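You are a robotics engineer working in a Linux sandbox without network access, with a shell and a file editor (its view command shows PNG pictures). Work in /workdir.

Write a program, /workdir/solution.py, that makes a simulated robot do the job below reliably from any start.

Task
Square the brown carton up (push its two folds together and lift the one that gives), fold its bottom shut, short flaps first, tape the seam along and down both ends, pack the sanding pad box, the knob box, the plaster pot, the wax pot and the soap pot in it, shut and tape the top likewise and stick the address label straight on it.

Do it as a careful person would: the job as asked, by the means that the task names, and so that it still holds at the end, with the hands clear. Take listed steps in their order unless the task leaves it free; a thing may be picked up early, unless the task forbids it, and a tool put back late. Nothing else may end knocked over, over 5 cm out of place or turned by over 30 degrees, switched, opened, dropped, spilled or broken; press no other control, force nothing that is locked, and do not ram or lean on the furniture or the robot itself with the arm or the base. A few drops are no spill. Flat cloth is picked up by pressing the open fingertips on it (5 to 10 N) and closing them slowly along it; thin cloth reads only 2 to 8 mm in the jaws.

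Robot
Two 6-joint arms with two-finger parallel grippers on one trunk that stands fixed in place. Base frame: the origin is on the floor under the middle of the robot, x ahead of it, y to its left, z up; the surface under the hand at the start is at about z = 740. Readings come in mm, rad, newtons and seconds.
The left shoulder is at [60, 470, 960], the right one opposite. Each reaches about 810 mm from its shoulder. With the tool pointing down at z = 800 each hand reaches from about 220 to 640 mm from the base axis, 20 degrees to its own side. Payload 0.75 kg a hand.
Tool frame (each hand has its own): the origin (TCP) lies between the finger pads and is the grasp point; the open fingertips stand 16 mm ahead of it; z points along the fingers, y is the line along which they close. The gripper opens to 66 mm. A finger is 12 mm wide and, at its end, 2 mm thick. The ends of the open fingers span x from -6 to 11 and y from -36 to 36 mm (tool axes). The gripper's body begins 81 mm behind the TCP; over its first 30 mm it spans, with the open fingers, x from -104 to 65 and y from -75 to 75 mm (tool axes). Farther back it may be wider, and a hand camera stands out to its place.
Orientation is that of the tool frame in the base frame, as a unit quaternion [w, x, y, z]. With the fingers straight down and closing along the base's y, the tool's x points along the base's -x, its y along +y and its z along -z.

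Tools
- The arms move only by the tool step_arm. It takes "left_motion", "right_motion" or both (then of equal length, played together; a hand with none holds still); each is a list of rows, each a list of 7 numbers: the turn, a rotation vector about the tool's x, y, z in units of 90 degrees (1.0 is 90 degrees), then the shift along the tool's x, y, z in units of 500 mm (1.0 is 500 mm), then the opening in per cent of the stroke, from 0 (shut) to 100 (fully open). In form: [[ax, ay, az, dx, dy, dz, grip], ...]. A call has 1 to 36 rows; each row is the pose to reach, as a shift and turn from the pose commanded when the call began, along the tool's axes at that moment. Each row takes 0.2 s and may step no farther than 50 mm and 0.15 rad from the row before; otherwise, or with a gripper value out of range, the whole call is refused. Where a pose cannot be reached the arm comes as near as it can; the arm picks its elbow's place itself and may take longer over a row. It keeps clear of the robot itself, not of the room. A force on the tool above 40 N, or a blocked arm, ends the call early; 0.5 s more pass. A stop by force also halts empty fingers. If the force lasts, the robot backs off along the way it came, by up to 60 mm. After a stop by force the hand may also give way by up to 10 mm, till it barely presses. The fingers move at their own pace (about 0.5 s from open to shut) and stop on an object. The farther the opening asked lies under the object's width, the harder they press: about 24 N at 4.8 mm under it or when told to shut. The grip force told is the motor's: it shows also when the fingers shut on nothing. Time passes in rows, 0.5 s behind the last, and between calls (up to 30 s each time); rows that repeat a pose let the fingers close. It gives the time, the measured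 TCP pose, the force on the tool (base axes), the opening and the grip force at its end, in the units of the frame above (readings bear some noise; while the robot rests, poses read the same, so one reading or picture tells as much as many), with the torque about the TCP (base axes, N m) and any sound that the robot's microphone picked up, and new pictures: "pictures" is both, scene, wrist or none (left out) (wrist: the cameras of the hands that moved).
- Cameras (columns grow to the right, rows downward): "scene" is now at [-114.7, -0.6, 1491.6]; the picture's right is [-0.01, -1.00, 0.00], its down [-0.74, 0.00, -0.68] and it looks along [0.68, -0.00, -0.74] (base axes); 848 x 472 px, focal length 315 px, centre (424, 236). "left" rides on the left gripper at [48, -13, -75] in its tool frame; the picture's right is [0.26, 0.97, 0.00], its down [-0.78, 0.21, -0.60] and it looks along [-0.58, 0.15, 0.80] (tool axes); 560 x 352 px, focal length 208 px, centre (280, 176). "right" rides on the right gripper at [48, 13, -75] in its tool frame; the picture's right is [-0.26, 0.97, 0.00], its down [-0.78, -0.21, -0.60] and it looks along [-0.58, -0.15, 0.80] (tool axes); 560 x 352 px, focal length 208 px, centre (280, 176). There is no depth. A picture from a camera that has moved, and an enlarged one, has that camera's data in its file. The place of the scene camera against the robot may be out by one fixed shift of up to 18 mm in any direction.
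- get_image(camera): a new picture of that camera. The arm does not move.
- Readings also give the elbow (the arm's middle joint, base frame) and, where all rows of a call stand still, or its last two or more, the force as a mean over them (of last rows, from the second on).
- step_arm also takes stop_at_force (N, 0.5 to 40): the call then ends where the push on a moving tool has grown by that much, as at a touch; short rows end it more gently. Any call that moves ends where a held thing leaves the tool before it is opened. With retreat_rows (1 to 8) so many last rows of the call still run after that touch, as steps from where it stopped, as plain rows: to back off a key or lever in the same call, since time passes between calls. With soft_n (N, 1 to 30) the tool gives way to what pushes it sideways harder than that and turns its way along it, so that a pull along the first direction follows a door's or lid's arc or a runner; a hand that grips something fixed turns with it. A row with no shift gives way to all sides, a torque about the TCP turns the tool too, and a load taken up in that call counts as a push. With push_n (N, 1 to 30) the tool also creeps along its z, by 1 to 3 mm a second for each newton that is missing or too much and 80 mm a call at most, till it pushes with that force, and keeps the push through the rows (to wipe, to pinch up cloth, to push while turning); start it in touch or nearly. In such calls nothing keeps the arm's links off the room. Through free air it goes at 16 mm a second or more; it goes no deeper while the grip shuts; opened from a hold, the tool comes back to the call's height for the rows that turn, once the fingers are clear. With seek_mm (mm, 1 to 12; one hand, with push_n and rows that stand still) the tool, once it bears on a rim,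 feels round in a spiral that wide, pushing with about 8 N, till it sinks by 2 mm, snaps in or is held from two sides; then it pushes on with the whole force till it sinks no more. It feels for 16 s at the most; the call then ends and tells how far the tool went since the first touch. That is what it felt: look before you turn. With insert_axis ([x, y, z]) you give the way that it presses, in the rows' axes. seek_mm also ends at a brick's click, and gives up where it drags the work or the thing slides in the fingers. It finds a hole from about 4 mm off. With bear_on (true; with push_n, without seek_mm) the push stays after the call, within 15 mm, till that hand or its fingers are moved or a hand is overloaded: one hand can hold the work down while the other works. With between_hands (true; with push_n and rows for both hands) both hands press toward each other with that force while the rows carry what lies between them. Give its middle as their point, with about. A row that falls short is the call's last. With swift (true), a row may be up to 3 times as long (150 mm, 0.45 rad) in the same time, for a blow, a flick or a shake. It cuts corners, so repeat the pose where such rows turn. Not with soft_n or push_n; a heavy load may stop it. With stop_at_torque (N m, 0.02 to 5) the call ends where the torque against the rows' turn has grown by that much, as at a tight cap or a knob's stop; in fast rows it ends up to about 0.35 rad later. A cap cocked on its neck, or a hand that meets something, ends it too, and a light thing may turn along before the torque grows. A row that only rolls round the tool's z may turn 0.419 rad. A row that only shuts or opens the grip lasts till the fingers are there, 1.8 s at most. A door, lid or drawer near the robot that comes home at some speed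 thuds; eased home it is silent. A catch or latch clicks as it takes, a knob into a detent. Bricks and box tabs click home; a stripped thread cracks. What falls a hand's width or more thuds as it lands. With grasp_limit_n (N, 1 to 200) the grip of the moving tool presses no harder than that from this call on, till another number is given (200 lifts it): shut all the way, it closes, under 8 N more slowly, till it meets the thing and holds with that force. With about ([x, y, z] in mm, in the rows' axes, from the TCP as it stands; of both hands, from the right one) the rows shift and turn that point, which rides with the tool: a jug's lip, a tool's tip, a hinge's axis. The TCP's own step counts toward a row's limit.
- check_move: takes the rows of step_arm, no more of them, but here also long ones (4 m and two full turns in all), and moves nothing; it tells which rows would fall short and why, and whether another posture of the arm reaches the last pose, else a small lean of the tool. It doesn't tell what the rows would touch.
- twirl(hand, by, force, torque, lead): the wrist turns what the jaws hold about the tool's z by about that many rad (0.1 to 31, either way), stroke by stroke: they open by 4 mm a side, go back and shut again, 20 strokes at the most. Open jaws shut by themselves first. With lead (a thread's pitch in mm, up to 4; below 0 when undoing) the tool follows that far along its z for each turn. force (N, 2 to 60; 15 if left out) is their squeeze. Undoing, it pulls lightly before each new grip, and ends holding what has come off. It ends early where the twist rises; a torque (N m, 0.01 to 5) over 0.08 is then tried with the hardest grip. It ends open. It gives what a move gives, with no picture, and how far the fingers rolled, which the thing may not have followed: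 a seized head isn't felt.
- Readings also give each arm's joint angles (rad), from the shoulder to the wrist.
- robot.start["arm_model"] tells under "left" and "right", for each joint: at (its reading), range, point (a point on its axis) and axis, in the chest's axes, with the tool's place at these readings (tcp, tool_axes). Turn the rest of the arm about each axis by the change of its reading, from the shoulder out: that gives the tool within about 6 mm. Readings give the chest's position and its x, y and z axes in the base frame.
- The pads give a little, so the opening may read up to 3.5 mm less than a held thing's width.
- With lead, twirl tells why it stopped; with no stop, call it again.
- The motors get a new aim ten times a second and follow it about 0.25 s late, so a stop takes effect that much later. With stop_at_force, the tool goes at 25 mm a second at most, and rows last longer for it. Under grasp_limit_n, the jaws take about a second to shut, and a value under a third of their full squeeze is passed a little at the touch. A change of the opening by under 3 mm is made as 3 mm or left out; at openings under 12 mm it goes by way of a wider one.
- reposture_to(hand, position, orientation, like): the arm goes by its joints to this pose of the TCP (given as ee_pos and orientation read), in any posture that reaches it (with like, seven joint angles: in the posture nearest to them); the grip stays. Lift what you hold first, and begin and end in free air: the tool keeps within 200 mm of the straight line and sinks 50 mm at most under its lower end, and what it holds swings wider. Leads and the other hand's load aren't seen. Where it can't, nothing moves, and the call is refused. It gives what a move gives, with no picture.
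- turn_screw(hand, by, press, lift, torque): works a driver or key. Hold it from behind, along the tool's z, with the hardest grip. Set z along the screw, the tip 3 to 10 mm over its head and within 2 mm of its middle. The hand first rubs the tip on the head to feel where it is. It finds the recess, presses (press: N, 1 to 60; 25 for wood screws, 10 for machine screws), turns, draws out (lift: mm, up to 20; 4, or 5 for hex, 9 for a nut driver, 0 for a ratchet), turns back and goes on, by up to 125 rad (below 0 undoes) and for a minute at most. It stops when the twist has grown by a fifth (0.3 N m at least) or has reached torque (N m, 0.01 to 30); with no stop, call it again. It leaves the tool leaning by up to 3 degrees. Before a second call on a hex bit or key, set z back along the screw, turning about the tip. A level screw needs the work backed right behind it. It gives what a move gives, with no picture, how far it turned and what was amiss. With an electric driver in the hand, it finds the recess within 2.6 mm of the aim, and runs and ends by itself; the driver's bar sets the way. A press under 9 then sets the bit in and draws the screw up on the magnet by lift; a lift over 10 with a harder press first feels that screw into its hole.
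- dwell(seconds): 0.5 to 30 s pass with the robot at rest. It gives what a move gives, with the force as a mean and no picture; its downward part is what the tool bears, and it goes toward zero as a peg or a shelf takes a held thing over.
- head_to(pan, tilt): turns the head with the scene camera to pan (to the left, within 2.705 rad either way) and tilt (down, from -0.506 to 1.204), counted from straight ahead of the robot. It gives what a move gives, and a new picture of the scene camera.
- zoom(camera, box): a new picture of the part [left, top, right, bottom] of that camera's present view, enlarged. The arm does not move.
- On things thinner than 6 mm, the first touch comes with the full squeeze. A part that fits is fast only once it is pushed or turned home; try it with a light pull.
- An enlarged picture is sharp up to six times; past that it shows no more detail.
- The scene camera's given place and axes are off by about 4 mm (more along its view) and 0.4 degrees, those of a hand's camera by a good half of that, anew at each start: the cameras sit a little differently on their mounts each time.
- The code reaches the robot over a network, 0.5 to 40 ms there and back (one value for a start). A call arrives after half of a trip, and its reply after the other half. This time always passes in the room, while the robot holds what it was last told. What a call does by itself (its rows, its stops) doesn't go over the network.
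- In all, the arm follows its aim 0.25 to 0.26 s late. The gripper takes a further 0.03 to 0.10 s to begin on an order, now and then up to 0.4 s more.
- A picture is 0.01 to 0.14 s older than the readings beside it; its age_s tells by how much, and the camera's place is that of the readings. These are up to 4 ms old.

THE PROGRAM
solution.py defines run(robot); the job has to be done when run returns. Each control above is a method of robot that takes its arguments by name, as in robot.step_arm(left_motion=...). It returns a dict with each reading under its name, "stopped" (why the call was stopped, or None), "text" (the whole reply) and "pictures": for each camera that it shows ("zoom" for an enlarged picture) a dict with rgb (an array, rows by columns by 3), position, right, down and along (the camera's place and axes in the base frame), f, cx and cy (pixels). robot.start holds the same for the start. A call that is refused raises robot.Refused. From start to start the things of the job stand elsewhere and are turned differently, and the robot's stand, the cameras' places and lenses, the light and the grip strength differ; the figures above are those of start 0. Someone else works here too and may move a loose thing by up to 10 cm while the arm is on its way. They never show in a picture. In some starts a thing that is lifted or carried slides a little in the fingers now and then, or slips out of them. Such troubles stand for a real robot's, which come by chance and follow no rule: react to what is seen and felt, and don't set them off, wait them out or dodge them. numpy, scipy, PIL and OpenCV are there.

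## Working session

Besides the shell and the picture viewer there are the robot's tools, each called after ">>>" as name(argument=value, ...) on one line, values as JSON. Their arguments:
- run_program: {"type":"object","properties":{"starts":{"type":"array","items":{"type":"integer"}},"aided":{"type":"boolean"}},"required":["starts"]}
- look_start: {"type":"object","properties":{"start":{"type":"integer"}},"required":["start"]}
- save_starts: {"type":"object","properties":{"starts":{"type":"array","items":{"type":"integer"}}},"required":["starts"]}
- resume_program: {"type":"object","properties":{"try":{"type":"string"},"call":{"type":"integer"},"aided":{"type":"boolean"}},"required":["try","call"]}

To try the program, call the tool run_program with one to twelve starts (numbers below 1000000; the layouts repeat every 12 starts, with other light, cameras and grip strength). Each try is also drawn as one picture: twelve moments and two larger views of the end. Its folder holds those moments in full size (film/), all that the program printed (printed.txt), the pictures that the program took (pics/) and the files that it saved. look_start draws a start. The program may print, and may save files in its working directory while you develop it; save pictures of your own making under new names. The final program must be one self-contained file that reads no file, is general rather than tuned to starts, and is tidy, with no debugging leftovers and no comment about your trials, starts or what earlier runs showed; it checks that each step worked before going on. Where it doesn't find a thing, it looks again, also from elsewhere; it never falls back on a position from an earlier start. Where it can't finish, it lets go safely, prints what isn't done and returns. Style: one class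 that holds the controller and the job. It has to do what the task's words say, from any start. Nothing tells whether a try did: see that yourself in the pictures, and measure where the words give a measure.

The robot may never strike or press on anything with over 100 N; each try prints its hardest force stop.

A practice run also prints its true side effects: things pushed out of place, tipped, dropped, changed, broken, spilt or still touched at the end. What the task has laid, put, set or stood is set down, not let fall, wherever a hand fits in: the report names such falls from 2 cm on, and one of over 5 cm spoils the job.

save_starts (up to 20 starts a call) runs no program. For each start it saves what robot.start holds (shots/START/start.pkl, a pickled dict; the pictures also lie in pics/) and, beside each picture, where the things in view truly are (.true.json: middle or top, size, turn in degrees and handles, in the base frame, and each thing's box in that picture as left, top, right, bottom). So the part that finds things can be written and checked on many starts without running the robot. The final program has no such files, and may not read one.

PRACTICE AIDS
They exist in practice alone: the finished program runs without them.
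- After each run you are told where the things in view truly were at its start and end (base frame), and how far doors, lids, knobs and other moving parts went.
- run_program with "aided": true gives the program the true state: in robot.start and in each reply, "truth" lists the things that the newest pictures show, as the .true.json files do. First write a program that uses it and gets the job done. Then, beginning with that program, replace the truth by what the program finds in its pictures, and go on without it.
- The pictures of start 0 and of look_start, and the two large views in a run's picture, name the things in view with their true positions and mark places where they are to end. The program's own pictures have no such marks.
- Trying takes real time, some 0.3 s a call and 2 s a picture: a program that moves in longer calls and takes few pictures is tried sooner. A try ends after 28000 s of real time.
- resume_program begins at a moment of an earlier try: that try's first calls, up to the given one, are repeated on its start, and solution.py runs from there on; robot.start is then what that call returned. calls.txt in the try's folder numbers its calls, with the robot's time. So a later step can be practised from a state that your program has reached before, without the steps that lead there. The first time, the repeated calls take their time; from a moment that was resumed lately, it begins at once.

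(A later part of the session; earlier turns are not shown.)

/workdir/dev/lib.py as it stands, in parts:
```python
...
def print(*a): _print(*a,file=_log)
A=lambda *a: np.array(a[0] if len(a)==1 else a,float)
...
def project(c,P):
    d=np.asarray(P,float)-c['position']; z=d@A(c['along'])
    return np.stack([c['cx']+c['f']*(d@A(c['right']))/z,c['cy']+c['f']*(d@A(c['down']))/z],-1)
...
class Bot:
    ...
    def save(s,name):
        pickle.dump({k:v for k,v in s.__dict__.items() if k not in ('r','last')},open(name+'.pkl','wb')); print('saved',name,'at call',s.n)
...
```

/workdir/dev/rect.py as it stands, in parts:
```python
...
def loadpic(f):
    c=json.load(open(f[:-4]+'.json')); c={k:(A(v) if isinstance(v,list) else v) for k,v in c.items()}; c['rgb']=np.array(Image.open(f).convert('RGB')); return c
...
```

```bash
cd /workdir && cat dev/lib.py && cat dev/st.py
```

```text
import numpy as np, json, os, time, pickle
import cv2
from PIL import Image
from scipy.spatial.transform import Rotation as Rot
np.set_printoptions(precision=1, suppress=True, linewidth=200)
_log=open('log.txt','w',buffering=1)
_print=print
def print(*a): _print(*a,file=_log)
A=lambda *a: np.array(a[0] if len(a)==1 else a,float)
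def unit(v):
    v=np.asarray(v,float); return v/np.linalg.norm(v)
def rot(axis,deg): return Rot.from_rotvec(unit(axis)*np.radians(deg)).as_matrix()
def q2R(q): return Rot.from_quat([q[1],q[2],q[3],q[0]]).as_matrix()
def R2q(R):
    x,y,z,w=Rot.from_matrix(R).as_quat(); return [w,x,y,z]
def rv(R): return Rot.from_matrix(R).as_rotvec()
def frame(z,y=None,x=None):
    z=unit(z)
    if y is not None:
        y=A(y); y=unit(y-z*(y@z)); return np.c_[np.cross(y,z),y,z]
    x=A(x); x=unit(x-z*(x@z)); return np.c_[x,np.cross(z,x),z]
X,Y,Z=np.eye(3)
SG={'left':-1,'right':1}
LO=A(-3.054,-1.815,0.035,-3.054,-1.8326,-3.054); HI=A(3.054,1.2217,3.1067,3.054,2.199,3.054)
def Rx(a): c,s=np.cos(a),np.sin(a); return np.array([[1,0,0],[0,c,-s],[0,s,c]])
def Ry(a): c,s=np.cos(a),np.sin(a); return np.array([[c,0,s],[0,1,0],[-s,0,c]])
def Rz(a): c,s=np.cos(a),np.sin(a); return np.array([[c,-s,0],[s,c,0],[0,0,1]])
T0=np.array([[0,0,1],[0,1,0],[-1,0,0]],float)  # tool axes in last link frame (x along the link)
def fk(side,q,full=False):
    if len(q)==7: q=[q[0],q[1],q[3],q[4],q[5],q[6]]
    s=SG[side]; S=A(60,-470*s,960)
    R1=Rz(s*q[0])@Ry(q[1]); E=S+R1@A(59.55,0,300)
    R2=R1@Ry(q[2]-np.pi/2); W=E+R2@A(300,0,0)
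    R3=R2@Rx(s*q[3])@Ry(q[4])@Rx(s*q[5])
    P=W+R3@A(199.7,0,0)
    return (P,R3@T0,E,W) if full else (P,R3@T0)
def ik(side,p,R):
    """all elbow-up solutions (q, margin)"""
    s=SG[side]; S=A(60,-470*s,960); W=A(p)-R[:,2]*199.7-S
    a=np.arctan2(W[1],W[0]); r=np.hypot(W[0],W[1]); d=np.linalg.norm(W)
    L1=np.hypot(59.55,300); L2=300
    c=(L1*L1+d*d-L2*L2)/(2*L1*d)
    if abs(c)>1: return []
    q2=np.pi/2-np.arctan2(W[2],r)-np.arccos(c)-np.arctan2(59.55,300)
    E=Ry(q2)@A(59.55,0,300); pit=np.arctan2(E[2]-W[2],r-E[0]); q3=pit+np.pi/2-q2
    M=(Rz(a)@Ry(pit)).T@R@T0.T
    out=[]
    for sg in (1,-1):
        q5=sg*np.arccos(np.clip(M[0,0],-1,1))
        q4=np.arctan2(sg*M[1,0],-sg*M[2,0]); q6=np.arctan2(sg*M[0,1],sg*M[0,2])
        q=A(s*a,q2,q3,s*q4,q5,s*q6)
        out.append((q,float(min((q-LO).min(),(HI-q).min()))))
    return out
CAM={'left':(A(48,-13,-75),np.c_[unit([.26,.97,0]),unit([-.78,.21,-.6]),unit([-.58,.15,.8])]),
     'right':(A(48,13,-75),np.c_[unit([-.26,.97,0]),unit([-.78,-.21,-.6]),unit([-.58,-.15,.8])])}
def project(c,P):
    d=np.asarray(P,float)-c['position']; z=d@A(c['along'])
    return np.stack([c['cx']+c['f']*(d@A(c['right']))/z,c['cy']+c['f']*(d@A(c['down']))/z],-1)
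def ray(c,u,v):
    u=np.asarray(u,float)[...,None]; v=np.asarray(v,float)[...,None]
    return A(c['along'])+(u-c['cx'])/c['f']*A(c['right'])+(v-c['cy'])/c['f']*A(c['down'])
def hit(c,u,v,z):
    d=ray(c,u,v); return A(c['position'])+d*((z-c['position'][2])/d[...,2])[...,None]
DB=A(5,11,8,5,4,5)/1e3; KJ=A(55,280,280,25,100,25)
def near(h,p,R,q):
    c=ik(h,p,R)
    if not c: return None
    c=[x[0]+np.r_[0,0,0,1,0,1]*2*np.pi*np.round((q-x[0])/(2*np.pi)) for x in c]
    return min(c,key=lambda x:np.abs(x-q).sum())
class Bot:
    def __init__(s,robot):
        s.r=robot; s.last=robot.start; s.n=0; s.truth={}; s.cmd={}; s.des={}; s.qd={}; s.dir={}; s.bias={}; s.grip={}; s.F={}; s.extra={}
        for h in SG: s.sync(h); s.grip[h]=100.; s.bias[h]=np.zeros(6)
        s.note(robot.start)
    def sync(s,h):
        s.cmd[h]=s.des[h]=s.pose(h); s.qd[h]=s.q(h); s.dir[h]=np.zeros(6); s.F[h]=np.zeros(3)
    def note(s,o):
        if 'left_ee_pos' in o: s.last=o
        for t in o.get('truth') or []: s.truth[t['name']]=t
        return o
    def call(s,name,**k):
        o=getattr(s.r,name)(**k); s.n+=1
        return s.note(o)
    def pose(s,h): return A(s.last[h+'_ee_pos']),q2R(s.last[h+'_orientation'])
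    def q(s,h): return np.delete(A(s.last[h+'_joint angles']),2)
    def force(s,h): return A(s.last[h+'_ft_force'])
    def rep(s,tag='',hs=('left','right')):
        t=f'[{s.n}] t={s.last["t"]} {tag}'
        for h in hs:
            p,R=s.pose(h)
            t+=f' | {h[0]} tip{s.tipat(h)} e{p-s.des[h][0]} {np.degrees(np.linalg.norm(rv(R@s.des[h][1].T))):.1f}d F{s.force(h).round()} w{s.last[h+"_grip_width"]}'
        print(t.replace('  ',' ').replace('  ',' '))
    def row(s,h,p,R,F):
        q=near(h,p,R,s.qd[h])
        assert q is not None,('unreachable',h,p,R[:,2])
        s.dir[h]=np.clip(s.dir[h]+(q-s.qd[h])/.002,-1,1); s.qd[h]=q
        qc=q+s.bias[h]+DB*s.dir[h]
        if F.any(): qc=qc+jac(h,q)[:3].T@F/KJ
        return fk(h,qc)
    def go(s,left=None,right=None,step=30,astep=0.11,ramp=False,**k):
        W={h:(w if isinstance(w,list) else [w]) for h,w in (('left',left),('right',right)) if w is not None}
        n=max(len(w) for w in W.values()); rows={h:[] for h in W}
        cur={h:(*s.des[h],s.grip[h],s.F[h]) for h in W}
        for i in range(n):
            nx={}; m=1
            for h,w in W.items():
                w=tuple(w[min(i,len(w)-1)])+(None,None,None)
                nx[h]=[c if x is None else (x if j==2 else A(x)) for j,(c,x) in enumerate(zip(cur[h],w))]
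                m=max(m,int(np.ceil(np.linalg.norm(nx[h][0]-cur[h][0])/step-1e-6)),int(np.ceil(np.linalg.norm(rv(cur[h][1].T@nx[h][1]))/astep-1e-6)),int(np.ceil(np.linalg.norm(nx[h][3]-cur[h][3])/8)))
            for h in W:
                d=rv(cur[h][1].T@nx[h][1])
                for j in range(1,m+1):
                    f=j/m; rows[h].append((cur[h][0]+f*(nx[h][0]-cur[h][0]),cur[h][1]@Rot.from_rotvec(d*f).as_matrix(),cur[h][2]+f*(nx[h][2]-cur[h][2]) if ramp else nx[h][2],cur[h][3]+f*(nx[h][3]-cur[h][3])))
            cur=nx
        N=len(next(iter(rows.values())))
        for a in range(0,N,36):
            kw=dict(k)
            if a+36<N: kw.pop('pictures',None)
            for h in W:
                p0,R0=s.cmd[h]; M=[]
                for p,R,g,F in rows[h][a:a+36]:
                    pc,Rc=s.cmd[h]=s.row(h,p,R,F); s.des[h]=(p,R); s.grip[h]=g; s.F[h]=F
                    M.append([*map(float,rv(R0.T@Rc)/(np.pi/2)),*map(float,R0.T@(pc-p0)/500),float(g)])
                kw[h+'_motion']=M
            o=s.call('step_arm',**kw); s.rec(o)
            for l in o['text'].split('\n'):
                if not o['stopped'] and not l.startswith(('t:','left_','right_','chest','head','left joints','right joints')) and l.strip(): print('   !!',l[:300])
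                if 'out of reach' in l: s.sync(l.split()[0])
            if o['stopped']:
                print('   STOPPED',o['stopped'][:260])
                for h in W: s.sync(h)
                break
        return o
    def rec(s,o):
        with open('rec.jsonl','a') as f:
            f.write(json.dumps({h:dict(n=s.n,qd=s.qd[h].tolist(),dir=s.dir[h].tolist(),bias=s.bias[h].tolist(),Fd=s.F[h].tolist(),q=s.q(h).tolist(),F=o[h+'_ft_force'],M=o[h+'_moment'],st=bool(o['stopped'])) for h in SG})+'\n')
    def jpath(s,h,poses):
        q=s.qd[h]; out=[]
        for w in poses:
            p,R=w[0],w[1]; g=w[2] if len(w)>2 else None
            c=[x for x in ik(h,p,R) if x[1]>0]
            assert c,('unreachable',h,p,R[:,2],ik(h,p,R))
            q1=min(c,key=lambda x:np.abs(x[0]-q).sum())[0]; m=max(1,int(np.ceil(np.abs(q1-q).max()/0.075)))
            for j in range(1,m+1): out.append((*fk(h,q+(q1-q)*j/m),g))
            q=q1
        return out
    def goj(s,left=None,right=None,**k):
        W={h:s.jpath(h,w if isinstance(w,list) else [w]) for h,w in (('left',left),('right',right)) if w is not None}
        return s.go(**W,**{**dict(step=34,astep=0.115),**k})
    def settle(s,*hs,tol=1.5,n=3):
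        for i in range(n):
            W={}
            for h in hs:
                p,R=s.pose(h)
                if np.linalg.norm(p-s.des[h][0])<tol and np.linalg.norm(rv(R@s.des[h][1].T))<.02: continue
                d=s.qd[h]-near(h,p,R,s.qd[h]); big=np.abs(d)>A(1.2,1.2,1.5,8,3,8)/1e3
                rev=big&(np.sign(d)*s.dir[h]<.9)
                s.bias[h]=s.bias[h]+np.where(big,np.where(rev,.6,.9)*d,0); s.dir[h]=np.where(rev,np.sign(d)*.8,s.dir[h]); W[h]=s.des[h]
            if not W: break
            s.go(**W)
    def by(s,**D):
        k={a:D.pop(a) for a in list(D) if a not in SG}
        return s.go(**{h:(s.des[h][0]+A(d),None) for h,d in D.items()},**k)
    def press(s,**D): return s.go(**{h:(None,None,None,A(F)) for h,F in D.items()})
    def tipat(s,h,off=None):
        p,R=s.pose(h); return p+R@(TIP if off is None else off)
    def touch(s,h,d=(0,0,-30),f=5,step=3):
        return bool(s.by(**{h:d},step=step,stop_at_force=f)['stopped'])
    def repo(s,h,p,R,like=None):
        k={} if like is None else dict(like=[float(x) for x in np.insert(like,2,0)])
        o=s.call('reposture_to',hand=h,position=[float(x) for x in p],orientation=[float(x) for x in R2q(R)],**k)
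        s.sync(h); s.cmd[h]=s.des[h]=(A(p),R); s.qd[h]=near(h,p,R,s.q(h)); return o
    def pic(s,cam='scene',name=None,box=None):
        o=s.call('zoom',camera=cam,box=[float(b) for b in box]) if box is not None else s.call('get_image',camera=cam)
        c=o['pictures']['zoom' if box is not None else cam]
        if name:
            Image.fromarray(c['rgb']).save(name+'.png'); json.dump({k:(v.tolist() if hasattr(v,'tolist') else v) for k,v in c.items() if k!='rgb'},open(name+'.json','w'))
        return c
    def save(s,name):
        pickle.dump({k:v for k,v in s.__dict__.items() if k not in ('r','last')},open(name+'.pkl','wb')); print('saved',name,'at call',s.n)
    def load(s,path): s.__dict__.update(pickle.load(open('/workdir/runs/'+path+'.pkl','rb')))
def campose(h,pos,at,right):
    al=unit(A(at)-A(pos)); C=frame(al,x=right)
    U,_,V=np.linalg.svd(CAM[h][1]); R=C@(U@V).T
    return A(pos)-R@CAM[h][0],R
TIP=A(2,0,16)
def tip(p,R,g=None,off=TIP): return (A(p)-R@off,R,g)
def state(b,tag='',name=None,cam='scene',box=None):
    b.truth={k:v for k,v in b.truth.items() if 'carton' not in k}
    b.pic(cam,name,box)
    t=b.truth; s=tag+' '
    c=t.get('brown carton')
    if c: s+=f"carton {c['centre']} yaw {c['yaw']} tilt {c['tilt']} "
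    c=t.get('brown carton inside')
    if c: s+=f"in {c['top']} {c['yaw']} "
    s+=' '.join(''.join(w[0] for w in k.split()[2:]).replace('f','',0)+':'+str(round(v['now'])) for k,v in sorted(t.items()) if 'now' in v)
    print('    ',s)

def jac(h,q):
    q=A(q); q=np.delete(q,2) if len(q)==7 else q
    p,R=fk(h,q); J=np.zeros((6,6))
    for i in range(6):
        d=np.zeros(6); d[i]=1e-5; p1,R1=fk(h,q+d); J[:3,i]=(p1-p)/1e-2; J[3:,i]=rv(R1@R.T)/1e-5
    return J

def aim(az,el): # direction: azimuth from +x to left, elevation below horizontal
    az,el=np.radians(az),np.radians(el); return A(np.cos(az)*np.cos(el),np.sin(az)*np.cos(el),-np.sin(el))
def reach(h,p,R): return max([m for q,m in ik(h,p,R)],default=-9)

def dense(poses,step=20,astep=.1):
    out=[poses[0][:2]]
    for w in poses[1:]:
        p0,R0=out[-1]; d=rv(R0.T@w[1]); m=max(1,int(np.ceil(np.linalg.norm(w[0]-p0)/step)),int(np.ceil(np.linalg.norm(d)/astep)))
        out+=[(p0+(w[0]-p0)*j/m,R0@Rot.from_rotvec(d*j/m).as_matrix()) for j in range(1,m+1)]
    return out
def follow(h,poses):
    """[(score, q0, q1, jump)] for each wrist branch along the path"""
    D=dense(poses); out=[]
    for q0,_ in ik(h,*D[0]):
        q=q0; m=9; jump=0
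        for p,R in D:
            q1=near(h,p,R,q)
            if q1 is None: m=-9; break
            jump=max(jump,np.abs(q1-q).max()); q=q1; m=min(m,(q-LO).min(),(HI-q).min())
        out.append((round(float(m),2),q0,q,round(float(jump),2)))
    return out
def fmt(F): return ' '.join(f"[{m} {(q0*57.3).round().astype(int).tolist()}->{(q1*57.3).round().astype(int).tolist()} j{j}]" for m,q0,q1,j in F).replace(', ',',')
def qpath(h,q0,q1,g=None):
    m=max(1,int(np.ceil(np.abs(q1-q0).max()/0.07)))
    return [(*fk(h,q0+(q1-q0)*j/m),g) for j in range(1,m+1)]
def hz(az): return aim(az,0)
def box_hands(c,az,rho,gap=0,beta=30,h0=15,rho0=-80):
    """both hands on the end walls of a carton with middle c, left end at azimuth az, rolled by rho from the start"""
    e=hz(az); Q=rot(e,rho); out={}
    for h,s in (('left',1),('right',-1)):
        z=-s*e*np.cos(np.radians(beta))-Z*np.sin(np.radians(beta))
        R=Q@rot(e,rho0)@frame(z,x=-Z)
        out[h]=tip(A(c)+Q@(s*e*(123.5+gap)+Z*h0),R,100,A(-4,0,16))+(-s*e,)
    return out
def roll_path(c0,az0,c1,az1,n=9):
    P=[(A(c0),az0,0)]; top=740+180
    for f in np.linspace(0,1,n):
        c=A(c0)+f*(A(c1)-A(c0)); c[2]=top; P.append((c,az0+f*(az1-az0),90*f))
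    return P+[(A(c1),az1,90)]
BOX=[270,130,530,330]
def enter(b,P,g=None,pick=None):
    """joint move of each hand to the start of its path, in the branch that suits the path"""
    W={}
    for h,path in P.items():
        F=follow(h,path); ok=[f for f in F if f[0]>.08 and f[3]<.6]
        assert ok,(h,fmt(F))
        f=min(ok,key=lambda f:np.abs(f[1]-b.qd[h]).max()) if pick is None else F[pick]
        W[h]=qpath(h,b.qd[h],f[1],g)
    return b.go(**W,step=36,astep=.12)
def tpose(b):
    """middle and azimuth of left end, from truth"""
    t=b.truth; l,r=t.get('brown carton left wall'),t.get('brown carton right wall')
    if l and r:
        l,r=A(l['centre']),A(r['centre']); return (l+r)/2,np.degrees(np.arctan2(*(l-r)[1::-1]))
def look(b,tag,name=None):
    state(b,tag,name,box=BOX); p=tpose(b)
    if p: print('       mid',p[0],round(p[1],1))
    return p
def roll(b,c0,az0,c1,az1,P=4):
    path=roll_path(c0,az0,c1,az1)
    def H(c,az,rho,gap,F,dz=0):
        d=box_hands(A(c)+Z*dz,az,rho,gap); return {h:(*w[:3],w[3]*F) for h,w in d.items()}
    S=[H(*path[0],30,0,110),H(*path[0],14,0),H(*path[0],0,0),H(*path[0],0,P)]+[H(*p,0,P) for p in path[1:]]
    enter(b,{h:[s[h] for s in S] for h in SG},100)
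    b.go(**S[1]); b.settle('left','right'); b.rep('beside')
    b.go(**S[2],step=4); b.go(**S[3]); b.rep('held'); look(b,'held','r0')
    if b.truth['brown carton left wall']['now']<78: return None,None
    b.go(**{h:[s[h] for s in S[4:9]] for h in SG},step=15,astep=.08); b.rep('mid'); look(b,'mid','r1')
    b.go(**{h:[s[h] for s in S[9:-1]] for h in SG},step=15,astep=.08); b.rep('over')
    b.go(**S[-1],step=6); b.rep('down'); look(b,'down','r2')
    b.go(**H(*path[-1],0,0)); b.go(**H(*path[-1],25,0),step=8); b.go(**H(*path[-1],60,0,60))
    return look(b,'rolled','r3')
```

```bash
cd /workdir && cat dev/e1.py && cat dev/rect.py dev/mont.py dev/t.py && ls runs/023_start6 | head -150 | tr '\n' ' ' && cat runs/023_start6/truth.json | head -c 5000
```

```text
def run(robot):
    b=Bot(robot)
    def savepic(c,name,extra={}):
        Image.fromarray(c['rgb']).save(name+'.png'); json.dump({**{k:(v.tolist() if hasattr(v,'tolist') else v) for k,v in c.items() if k!='rgb'},**extra},open(name+'.json','w'))
    R0=frame(-Z,x=-X)
    b.goj(left=([250,620,1000],R0),right=([250,-620,1000],R0))
    i=0
    for u in (150,330,510):
        for v in (150,250):
            b.pic('scene',f's{i}',[u,v,u+212,v+118]); i+=1
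    json.dump(b.truth,open('truth.json','w'))
    rng=np.random.default_rng(1); n=0
    while n<26:
        W={}
        for h,s in (('left',1),('right',-1)):
            while True:
                p=A(rng.uniform(300,560),s*rng.uniform(130,380),rng.uniform(900,1010))
                az=rng.uniform(-150,60)*s; el=rng.uniform(25,90)
                R=frame(aim(az,el),x=-Z if el<80 else -X)@rot(Z,rng.uniform(-170,170))
                al=R@CAM[h][1][:,2]; cp=p+R@CAM[h][0]
                if al[2]>-.6: continue
                g=cp+al*(740-cp[2])/al[2]
                if not(330<g[0]<600 and abs(g[1])<330): continue
                pts=[p+R@A(x) for x in ((0,0,16),(0,75,-85),(0,-75,-85),(-110,0,-110),(65,0,-75))]
                if min(x[2] for x in pts)<870 or min(s*x[1] for x in pts)<60 or max(x[0] for x in pts)>620: continue
                c=[q for q,m in ik(h,p,R) if m>.2 and abs(q[3])<2.2]
                c=[q for q in c if all(w[0][2]>870 and s*w[0][1]>110 and w[0][0]<600 for w in qpath(h,b.qd[h],q))]
                if c: break
            W[h]=qpath(h,b.qd[h],c[rng.integers(len(c))])
        b.go(**W,step=36,astep=.12)
        for h in SG: savepic(b.pic(h),f'{h[0]}{n}',dict(q=b.q(h).tolist(),p=b.last[h+'_ee_pos'],o=b.last[h+'_orientation'],dir=b.dir[h].tolist(),qd=b.qd[h].tolist()))
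        n+=1
import sys; sys.path.insert(0,'/workdir/dev')
import os; os.chdir('/workdir/tmp')
from lib import *
from builtins import print
os.chdir('/workdir')
def loadpic(f):
    c=json.load(open(f[:-4]+'.json')); c={k:(A(v) if isinstance(v,list) else v) for k,v in c.items()}; c['rgb']=np.array(Image.open(f).convert('RGB')); return c
def rect(c,O,U,V,ur,vr,s=3,grid=20):
    u=np.arange(ur[0],ur[1],1/s); v=np.arange(vr[1],vr[0],-1/s)
    P=A(O)+u[None,:,None]*A(U)+v[:,None,None]*A(V)
    m=project(c,P).astype(np.float32)
    im=cv2.remap(c['rgb'],m[...,0],m[...,1],cv2.INTER_CUBIC)
    if grid:
      ov=im.copy()
      for a in range(int(np.ceil(ur[0]/grid))*grid,ur[1],grid):
        x=int((a-ur[0])*s); cv2.line(ov,(x,0),(x,im.shape[0]),(0,255,255),1)
      for a in range(int(np.ceil(vr[0]/grid))*grid,vr[1],grid):
        y=int((vr[1]-a)*s); cv2.line(ov,(0,y),(im.shape[1],y),(0,255,255),1)
      im=cv2.addWeighted(im,.7,ov,.3,0)
      for a in range(int(np.ceil(ur[0]/grid))*grid,ur[1],grid): cv2.putText(im,str(a),(int((a-ur[0])*s),10),0,0.33,(255,255,0))
      for a in range(int(np.ceil(vr[0]/grid))*grid,vr[1],grid): cv2.putText(im,str(a),(0,int((vr[1]-a)*s)),0,0.33,(255,255,0))
    return im
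import sys
from PIL import Image, ImageDraw
# mont.py out cols width files...
out,cols,w=sys.argv[1],int(sys.argv[2]),int(sys.argv[3]); ims=[Image.open(f).convert('RGB') for f in sys.argv[4:]]
ims=[i.resize((w,int(i.height*w/i.width)),Image.LANCZOS) for i in ims]; h=max(i.height for i in ims)
W=Image.new('RGB',(w*cols,h*((len(ims)+cols-1)//cols)))
for k,i in enumerate(ims):
    ImageDraw.Draw(i).text((3,3),sys.argv[4+k].split('/')[-1],fill=(0,255,255)); W.paste(i,((k%cols)*w,(k//cols)*h))
W.save(out)
exec(open('/workdir/dev/lib.py').read().replace("open('log.txt'","open('/workdir/tmp/log.txt'")); print=_print
from scipy.optimize import least_squares
rec=[json.loads(l) for l in open('rec.jsonl')]
r=[x for x in rec if x['left']['n']==42][0]
c=json.load(open('r0.json')); im=cv2.imread('r0.png')
print(c)
e=A(np.cos(np.radians(91.9)),np.sin(np.radians(91.9)),0); w=np.cross(e,Z); m=A(440,-27,828.5)
# back flap outer corners
P=[m+e*a+w*d+Z*88.5 for a,d in ((117.5,-135),(-117.5,-135),(117.5,135),(-117.5,135))]
uv=A([[275,326],[560,290],[271,104],[509,82]])
def f(x):
    cc=dict(c); cc['position']=A(c['position'])+x
    return (project(cc,P)-uv).ravel()
s=least_squares(f,np.zeros(3)); print(s.x,s.fun)
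c['position']=A(c['position'])+s.x
for h in SG:
    p,R=fk(h,r[h]['q'])
    for y in (-34,34):
        for x in (-4,8):
            u=project(c,p+R@A(x,y,16)); cv2.circle(im,(int(u[0]),int(u[1])),2,(0,255,0),-1)
    for pt in ((48,0,-75),(-104,0,-100),(0,72,-85),(0,-72,-85),(0,0,-199.7)):
        u=project(c,p+R@A(pt)); cv2.circle(im,(int(u[0]),int(u[1])),3,(0,0,255),-1)
for a in (123.5,-123.5):
    for d in (-50,50):
        u=project(c,[m+e*a+w*d+Z*85,m+e*a+w*d-Z*85]); cv2.line(im,tuple(u[0].astype(int)),tuple(u[1].astype(int)),(255,255,0),1)
cv2.imwrite('/workdir/tmp/a.png',cv2.resize(im[120:450,40:780],None,fx=2,fy=2))
calls.txt film film.png l0.json l0.png l1.json l1.png l10.json l10.png l11.json l11.png l12.json l12.png l13.json l13.png l14.json l14.png l15.json l15.png l16.json l16.png l17.json l17.png l18.json l18.png l19.json l19.png l2.json l2.png l20.json l20.png l21.json l21.png l22.json l22.png l23.json l23.png l24.json l24.png l25.json l25.png l3.json l3.png l4.json l4.png l5.json l5.png l6.json l6.png l7.json l7.png l8.json l8.png l9.json l9.png log.txt pics printed.txt r0.json r0.png r1.json r1.png r10.json r10.png r11.json r11.png r12.json r12.png r13.json r13.png r14.json r14.png r15.json r15.png r16.json r16.png r17.json r17.png r18.json r18.png r19.json r19.png r2.json r2.png r20.json r20.png r21.json r21.png r22.json r22.png r23.json r23.png r24.json r24.png r25.json r25.png r3.json r3.png r4.json r4.png r5.json r5.png r6.json r6.png r7.json r7.png r8.json r8.png r9.json r9.png rec.jsonl s0.json s0.png s1.json s1.png s2.json s2.png s3.json s3.png s4.json s4.png s5.json s5.png solution.py truth.json {"brown carton": {"name": "brown carton", "centre": [435.0, 80.0, 742.0], "size": [240.0, 101.0, 4.0], "yaw": -90.0, "tilt": 0, "foot_top_z": [740.0, 743.0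]}, "sanding pad box": {"name": "sanding pad box", "centre": [567.0, 392.0, 766.0], "size": [85.0, 50.0, 34.0], "yaw": 114.0, "tilt": 0, "foot_top_z": [749.0, 783.0]}, "brown carton inside": {"name": "brown carton inside", "top": [390.0, 80.0, 828.0], "size": [228.0, 158.0], "yaw": -90.0}, "knob box": {"name": "knob box", "centre": [665.0, 388.0, 769.0], "size": [50.0, 45.0, 40.0], "yaw": 114.0, "tilt": 0, "foot_top_z": [749.0, 789.0]}, "plaster pot": {"name": "plaster pot", "centre": [502.0, 317.0, 780.0], "size": [54.0, 54.0, 62.0], "yaw": 114.0, "tilt": 0, "foot_top_z": [749.0, 811.0]}, "wax pot": {"name": "wax pot", "centre": [630.0, 466.0, 769.0], "size": [54.0, 54.0, 40.0], "yaw": 114.0, "tilt": 0, "foot_top_z": [749.0, 789.0]}, "soap pot": {"name": "soap pot", "centre": [467.0, 396.0, 783.0], "size": [42.0, 42.0, 68.0], "yaw": 114.0, "tilt": 0, "foot_top_z": [749.0, 817.0]}, "address label": {"name": "address label", "centre": [439.0, -445.0, 815.0], "size": [76.0, 114.0, 0.0], "yaw": -90.0, "tilt": 0, "foot_top_z": [814.0, 816.0]}, "brown carton back bottom flap": {"name": "brown carton back bottom flap", "centre": [341.0, -90.0, 752.0], "handles": [[306.0, -129.0, 752.0]], "moves": "turns", "axis": [0.0, -1.0, 0.0], "pivot": [384.0, -90.0, 752.0], "now": 0.0, "shut_open": [90.0, 0.0]}, "brown carton back wall": {"name": "brown carton back wall", "centre": [435.0, -90.0, 752.0], "moves": "turns", "axis": [-1.0, 0.0, 0.0], "pivot": [435.0, -210.0, 750.0], "now": 178.0, "shut_open": [90.0, 0.0]}, "brown carton front bottom flap": {"name": "brown carton front bottom flap", "centre": [341.0, 80.0, 742.0], "handles": [[306.0, 119.0, 742.0]], "moves": "turns", "axis": [0.0, 1.0, 0.0], "pivot": [384.0, 80.0, 742.0], "now": 0.0, "shut_open": [90.0, 0.0]}, "brown carton left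 bottom flap": {"name": "brown carton left bottom flap", "centre": [345.0, 115.0, 749.0], "handles": [[310.0, 88.0, 750.0]], "moves": "turns", "axis": [0.0, -1.0, 0.03], "pivot": [388.0, 115.0, 749.0], "now": 0.0, "shut_open": [90.0, 0.0]}, "brown carton back top flap": {"name": "brown carton back top flap", "centre": [529.0, -90.0, 752.0], "handles": [[564.0, -90.0, 752.0]], "moves": "turns", "axis": [0.0, 1.0, 0.0], "pivot": [486.0, -90.0, 752.0], "now": 0.0, "shut_open": [90.0, 0.0]}, "brown carton left wall": {"name": "brown carton left wall", "centre": [435.0, 115.0, 749.0], "moves": "turns", "axis": [-1.0, 0.0, 0.0], "pivot": [435.0, 30.0, 750.0], "now": 2.0, "shut_open": [90.0, 0.0]}, "brown carton front top flap": {"name": "brown carton front top flap", "centre": [529.0, 80.0, 742.0], "handles": [[564.0, 80.0, 742.0]], "moves": "turns", "axis": [0.0, -1.0, 0.0], "pivot": [486.0, 80.0, 742.0], "now": 0.0, "shut_open": [90.0, 0.0]}, "brown carton left top flap": {"name": "brown carton left top flap", "centre": [525.0, 115.0, 749.0], "handles": [[560.0, 115.0, 749.0]], "moves": "turns", "axis": [0.0, 1.0, -0.03], "pivot": [482.0, 115.0, 749.0], "now": 0.0, "shut_open": [90.0, 0.0]}, "label feeder": {"name": "label feeder", "centre": [465.0, -445.0, 777.0], "size": [120.0, 118.0, 75.0], "yaw": -90.0, "tilt": 0, "foot_top_z": [740.0, 815.0]}}
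```

View /workdir/start0/pics/000_scene.png

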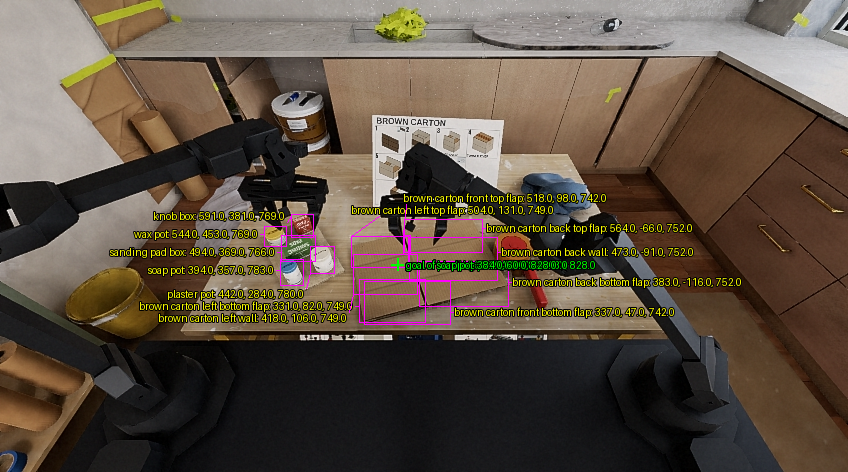

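```bash
cd /workdir && ls runs/002_start5 runs/003_start5 runs/004_start5 runs/019_start6 tmp; python dev/mont.py tmp/m.png 2 848 runs/023_start6/s{0,2,4,1,3,5}.png
```

```text
runs/002_start5:
calls.txt
film
film.png
pics
printed.txt
solution.py
z_card.png
z_card1.png
z_card2.png
z_card3.png
z_card4.png
z_carton.png
z_goods.png
z_gun.png
z_label.png

runs/003_start5:
calls.txt
film
film.png
pics
printed.txt
solution.py
v0.json
v0.png
v1.json
v1.png
v2.json
v2.png
v3.json
v3.png
v4.json
v4.png
v5.json
v5.png

runs/004_start5:
calls.txt
film
film.png
log.txt
pics
printed.txt
solution.py
v0.json
v0.png
v1.json
v1.png
v2.json
v2.png
v3.json
v3.png

runs/019_start6:
calls.txt
film
film.png
g0.json
g0.png
g1.json
g1.png
g2.json
g2.png
g3.json
g3.png
g4.json
g4.png
g5.json
g5.png
log.txt
pics
printed.txt
rec.jsonl
s.pkl
s1.pkl
solution.py
v0.json
v0.png

tmp:
a.png
b.png
log.txt
m0.png
m1.png
```

View /workdir/tmp/m.png

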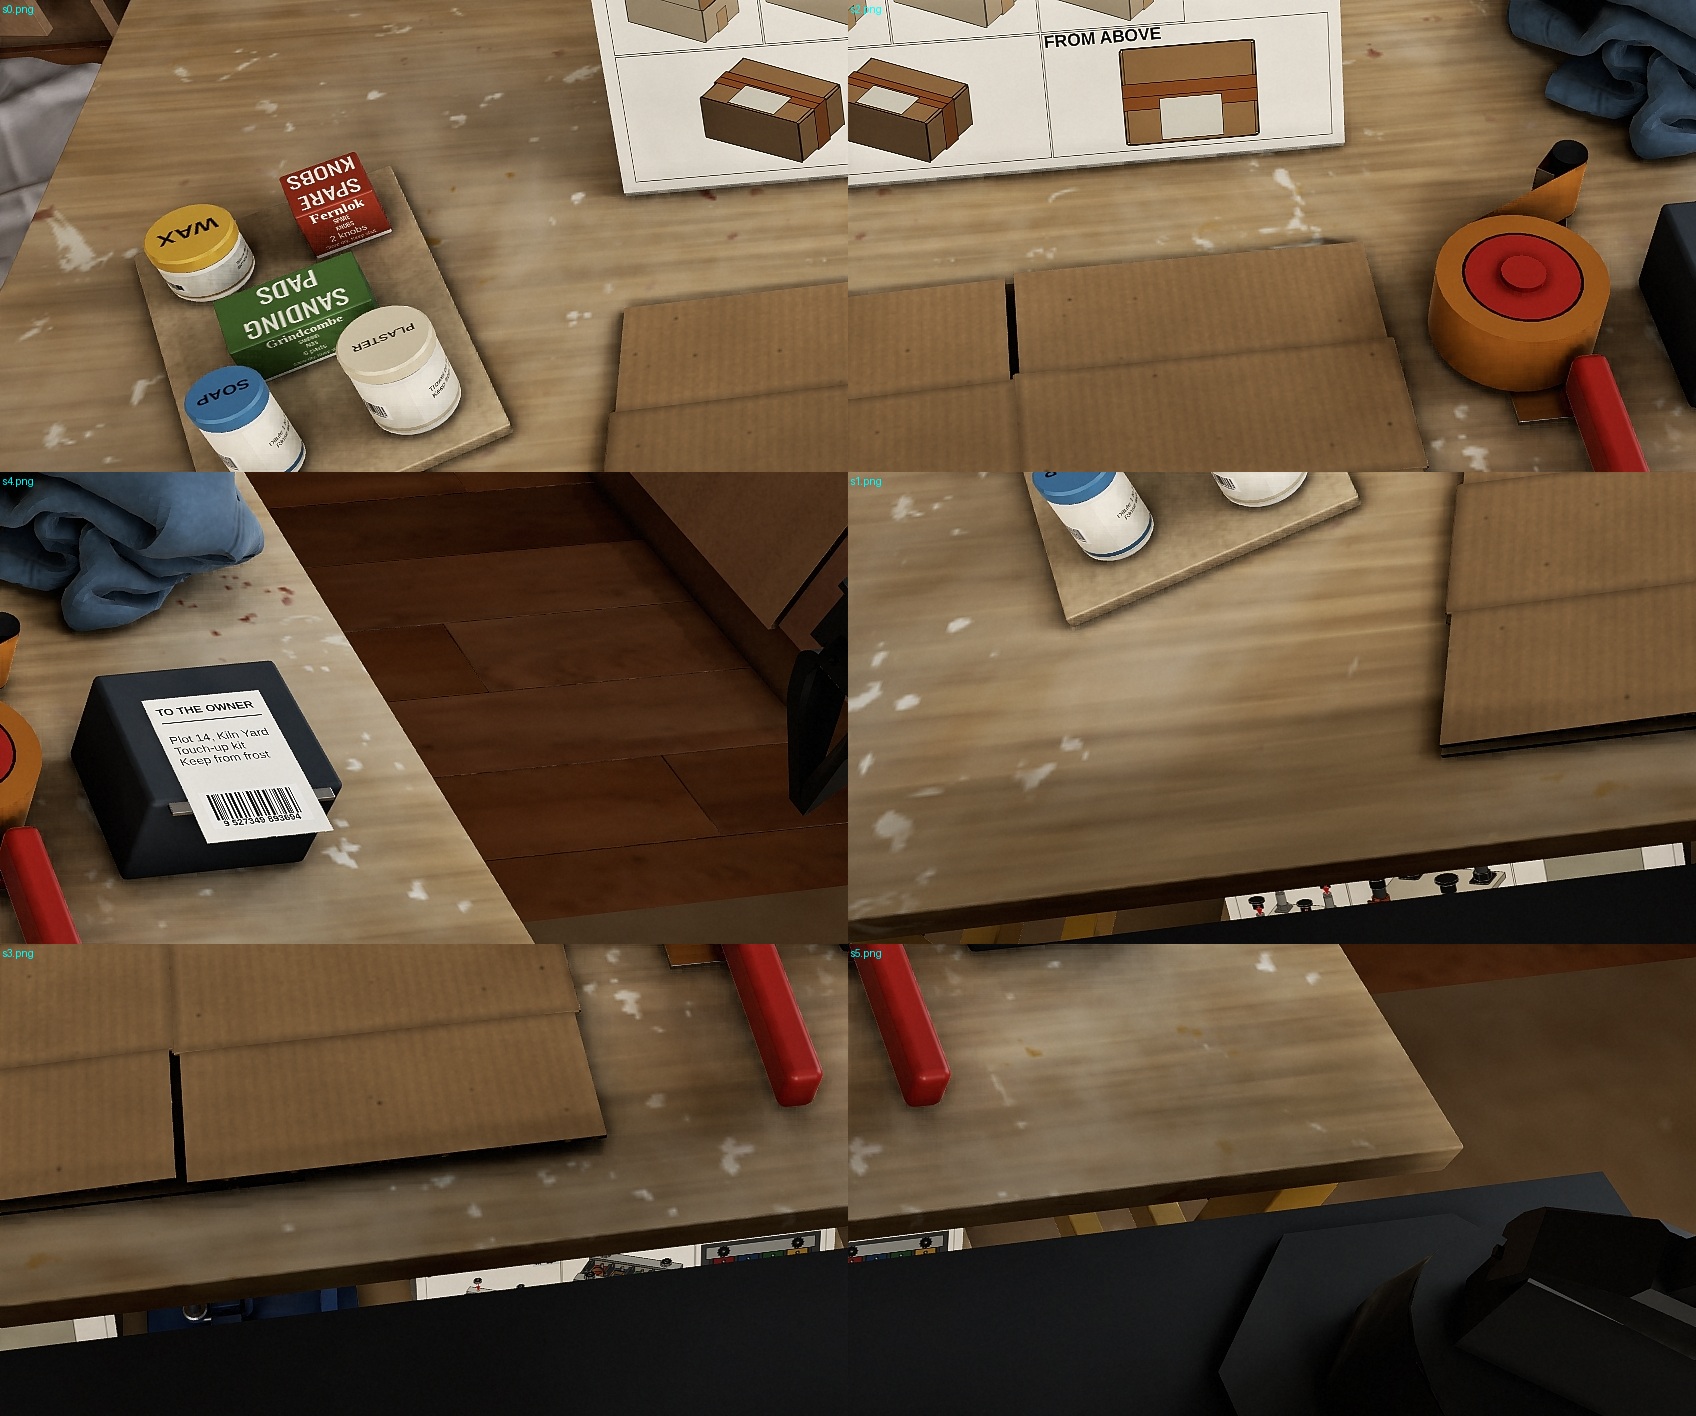

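```bash
cd /workdir && python dev/mont.py tmp/m.png 2 760 runs/002_start5/z_card{1,2,3,4}.png; python dev/mont.py tmp/m2.png 2 760 runs/019_start6/g{0,1,2,3,4,5}.png
```

```text
(no output)
```

View /workdir/tmp/m.png

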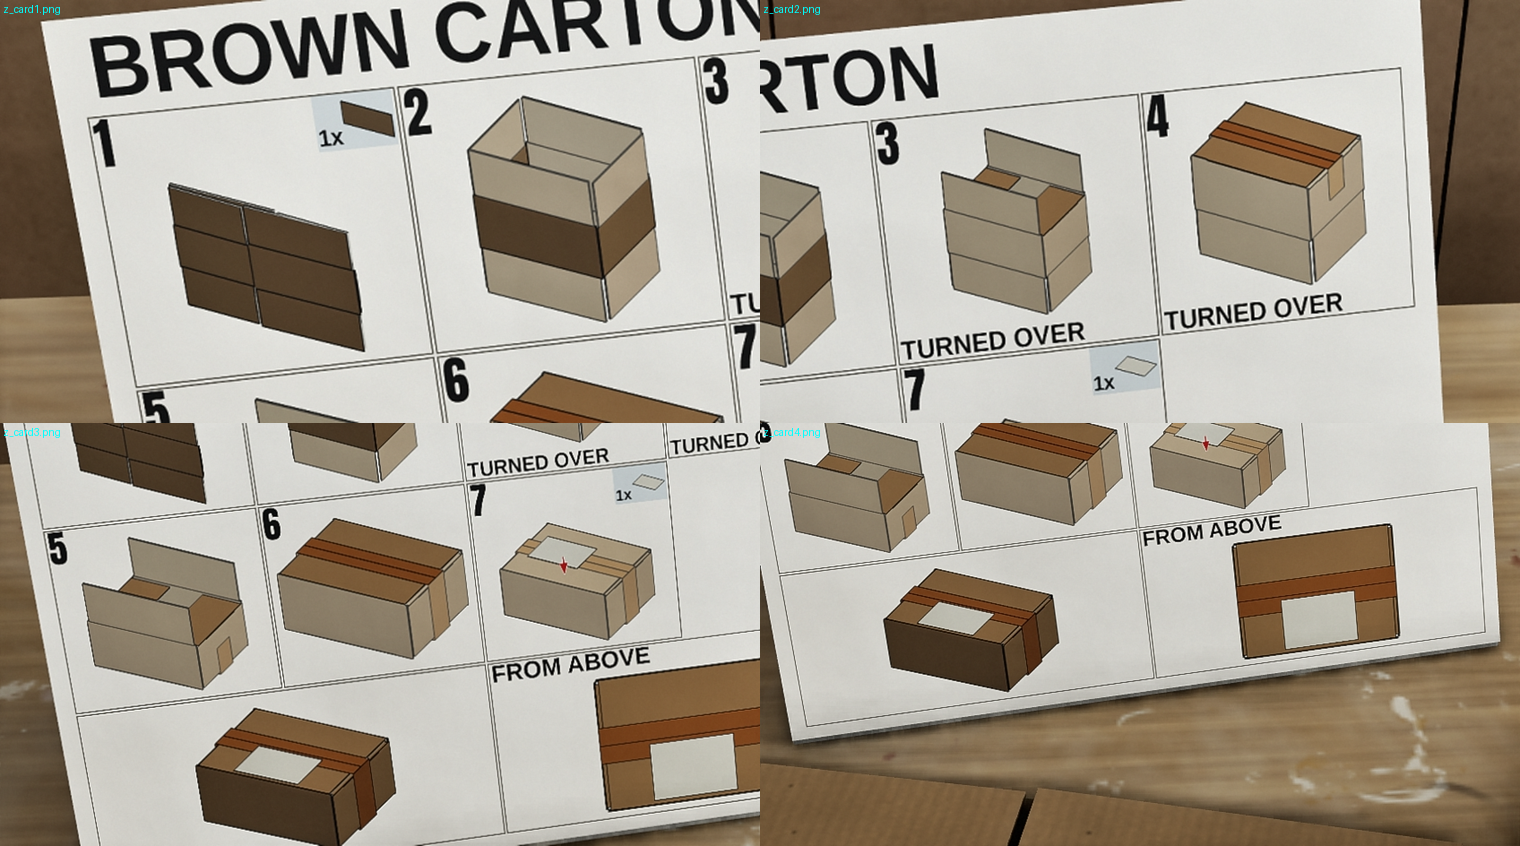

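View /workdir/tmp/m2.png

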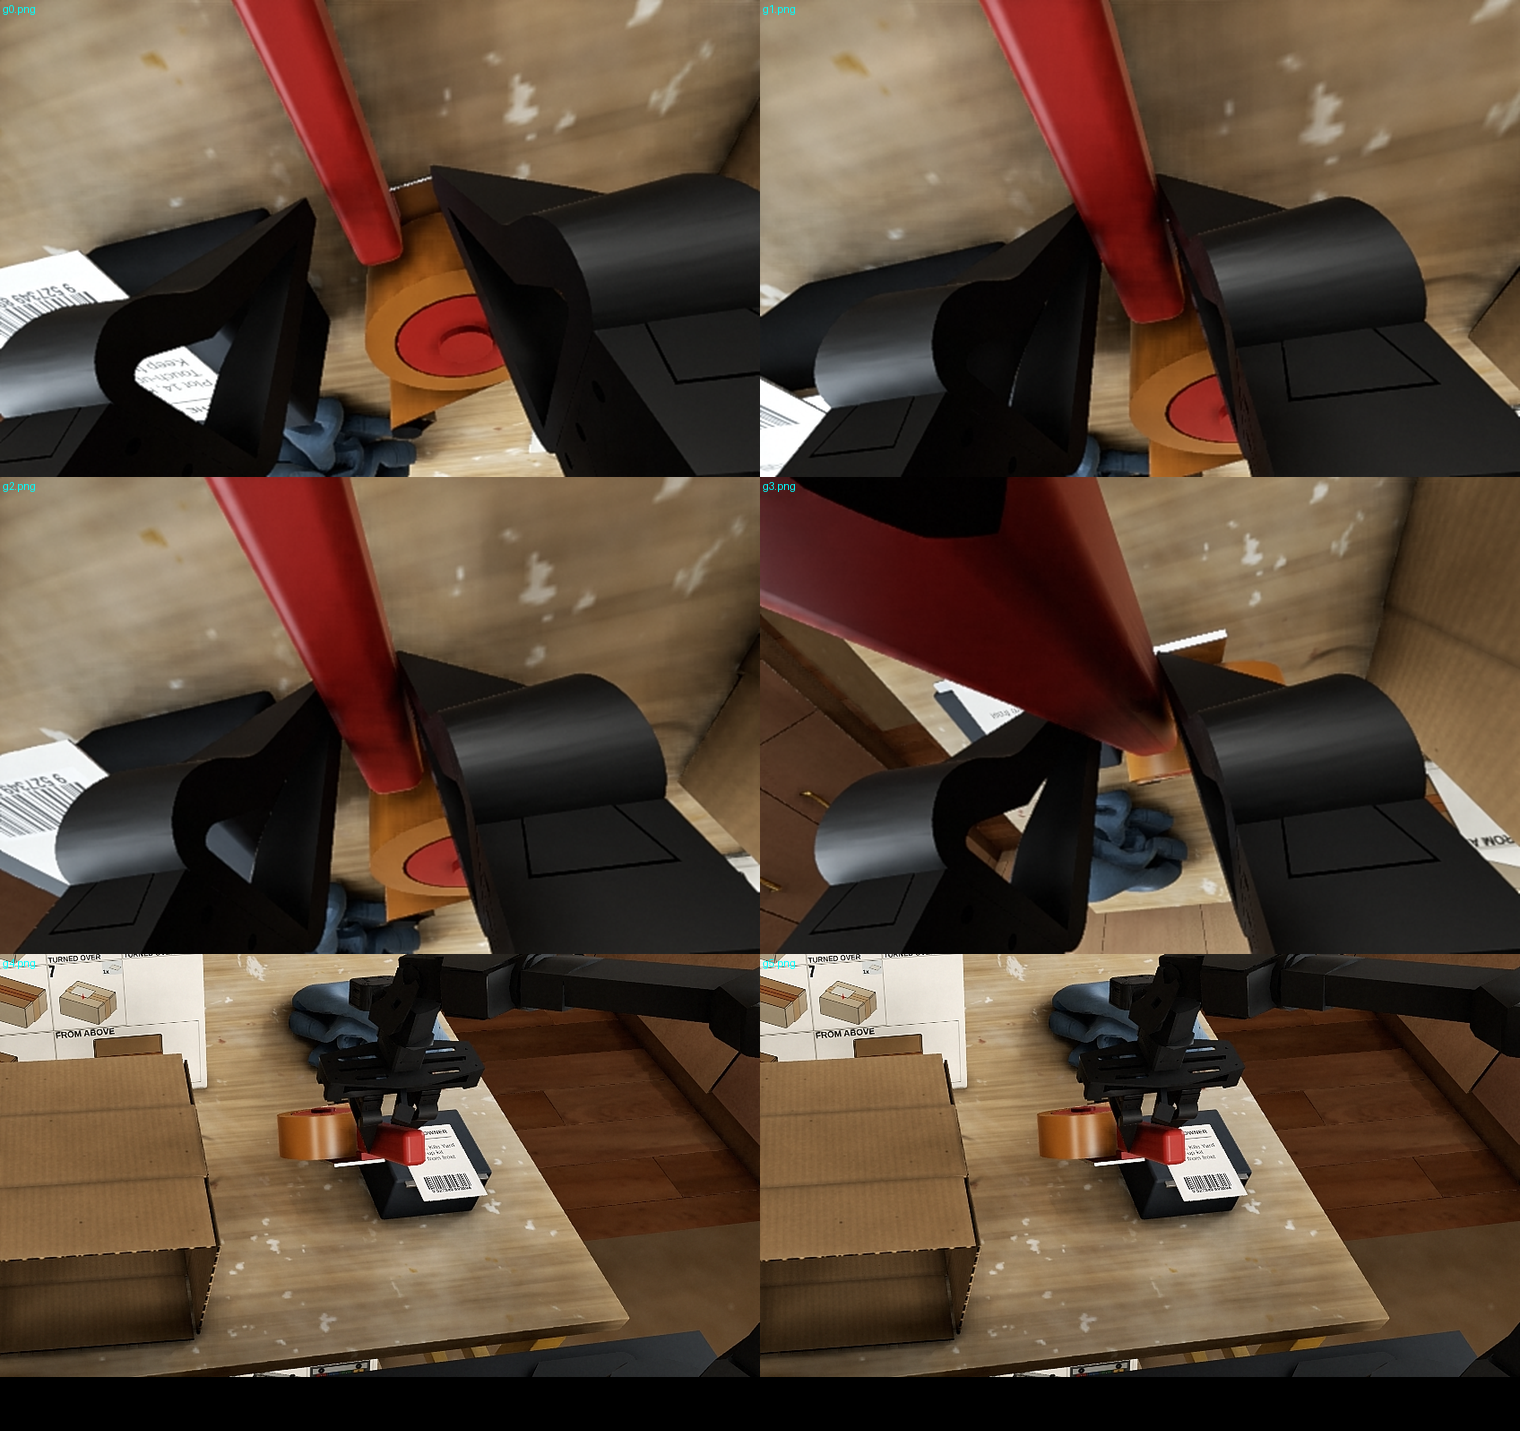

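```bash
cd /workdir && cat runs/023_start6/l0.json; echo; cat runs/023_start6/s0.json; echo; nproc; python -c "import cv2;print(cv2.__version__, hasattr(cv2,'SIFT_create'))"; cat > dev/cal.py <<'E'
from rect import *
D='runs/023_start6/'
S=[loadpic(D+f's{i}.png') for i in range(6)]
def ortho(c,z=740,s=1.5,xr=(230,800),yr=(-600,600)):
    y=np.arange(yr[1],yr[0],-1/s); x=np.arange(xr[1],xr[0],-1/s)
    P=np.stack(np.broadcast_arrays(x[:,None],y[None,:],z+0*x[:,None]),-1)
    m=project(c,P).astype(np.float32); front=(P-c['position'])@A(c['along'])>10
    H,W=c['rgb'].shape[:2]
    ok=front&(m[...,0]>1)&(m[...,0]<W-2)&(m[...,1]>1)&(m[...,1]<H-2)
    im=cv2.remap(c['rgb'],m[...,0],m[...,1],cv2.INTER_CUBIC); im[~ok]=0
    return im,ok
if __name__=='__main__':
    O=0
    for c in S:
        im,ok=ortho(c); O=np.where(ok[...,None],im,O)
    O=O.astype(np.uint8); Image.fromarray(O).save('tmp/ortho.png')
    ims=[ortho(loadpic(D+f+'.png'))[0] for f in ('l0','r0','l3','r3')]
    Image.fromarray(np.vstack([np.hstack([O,O*0])[::2,::2],np.hstack(ims[:2])[::2,::2],np.hstack(ims[2:])[::2,::2]])).save('tmp/a.png')
E
cd dev && python cal.py
```

```text
{"position": [420.5, 194.8, 1045.2], "right": [0.8414, -0.4268, 0.3315], "down": [-0.5262, -0.7866, 0.3228], "along": [0.1229, -0.4461, -0.8865], "f": 208.4, "cx": 280.0, "cy": 176.0, "age_s": 0.023, "q": [0.853, 0.33, 1.508, -0.436, 1.136, -1.246], "p": [433.7, 158.4, 964.4], "o": [0.04, 0.881, 0.42, 0.215], "dir": [1.0, 1.0, -1.0, -1.0, -1.0, -1.0], "qd": [0.8476794493412987, 0.3186640549539386, 1.5113407324719987, -0.42659553896740054, 1.1296560092659589, -1.2509664541794694]}
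{"position": [-117.2, -11.9, 1489.1], "right": [-0.1307, -0.9914, 0.0], "down": [-0.7477, 0.0986, -0.6567], "along": [0.651, -0.0858, -0.7542], "f": 1523.5, "cx": 1096.0, "cy": 344.0, "age_s": 0.032}
2
4.12.0 True
```

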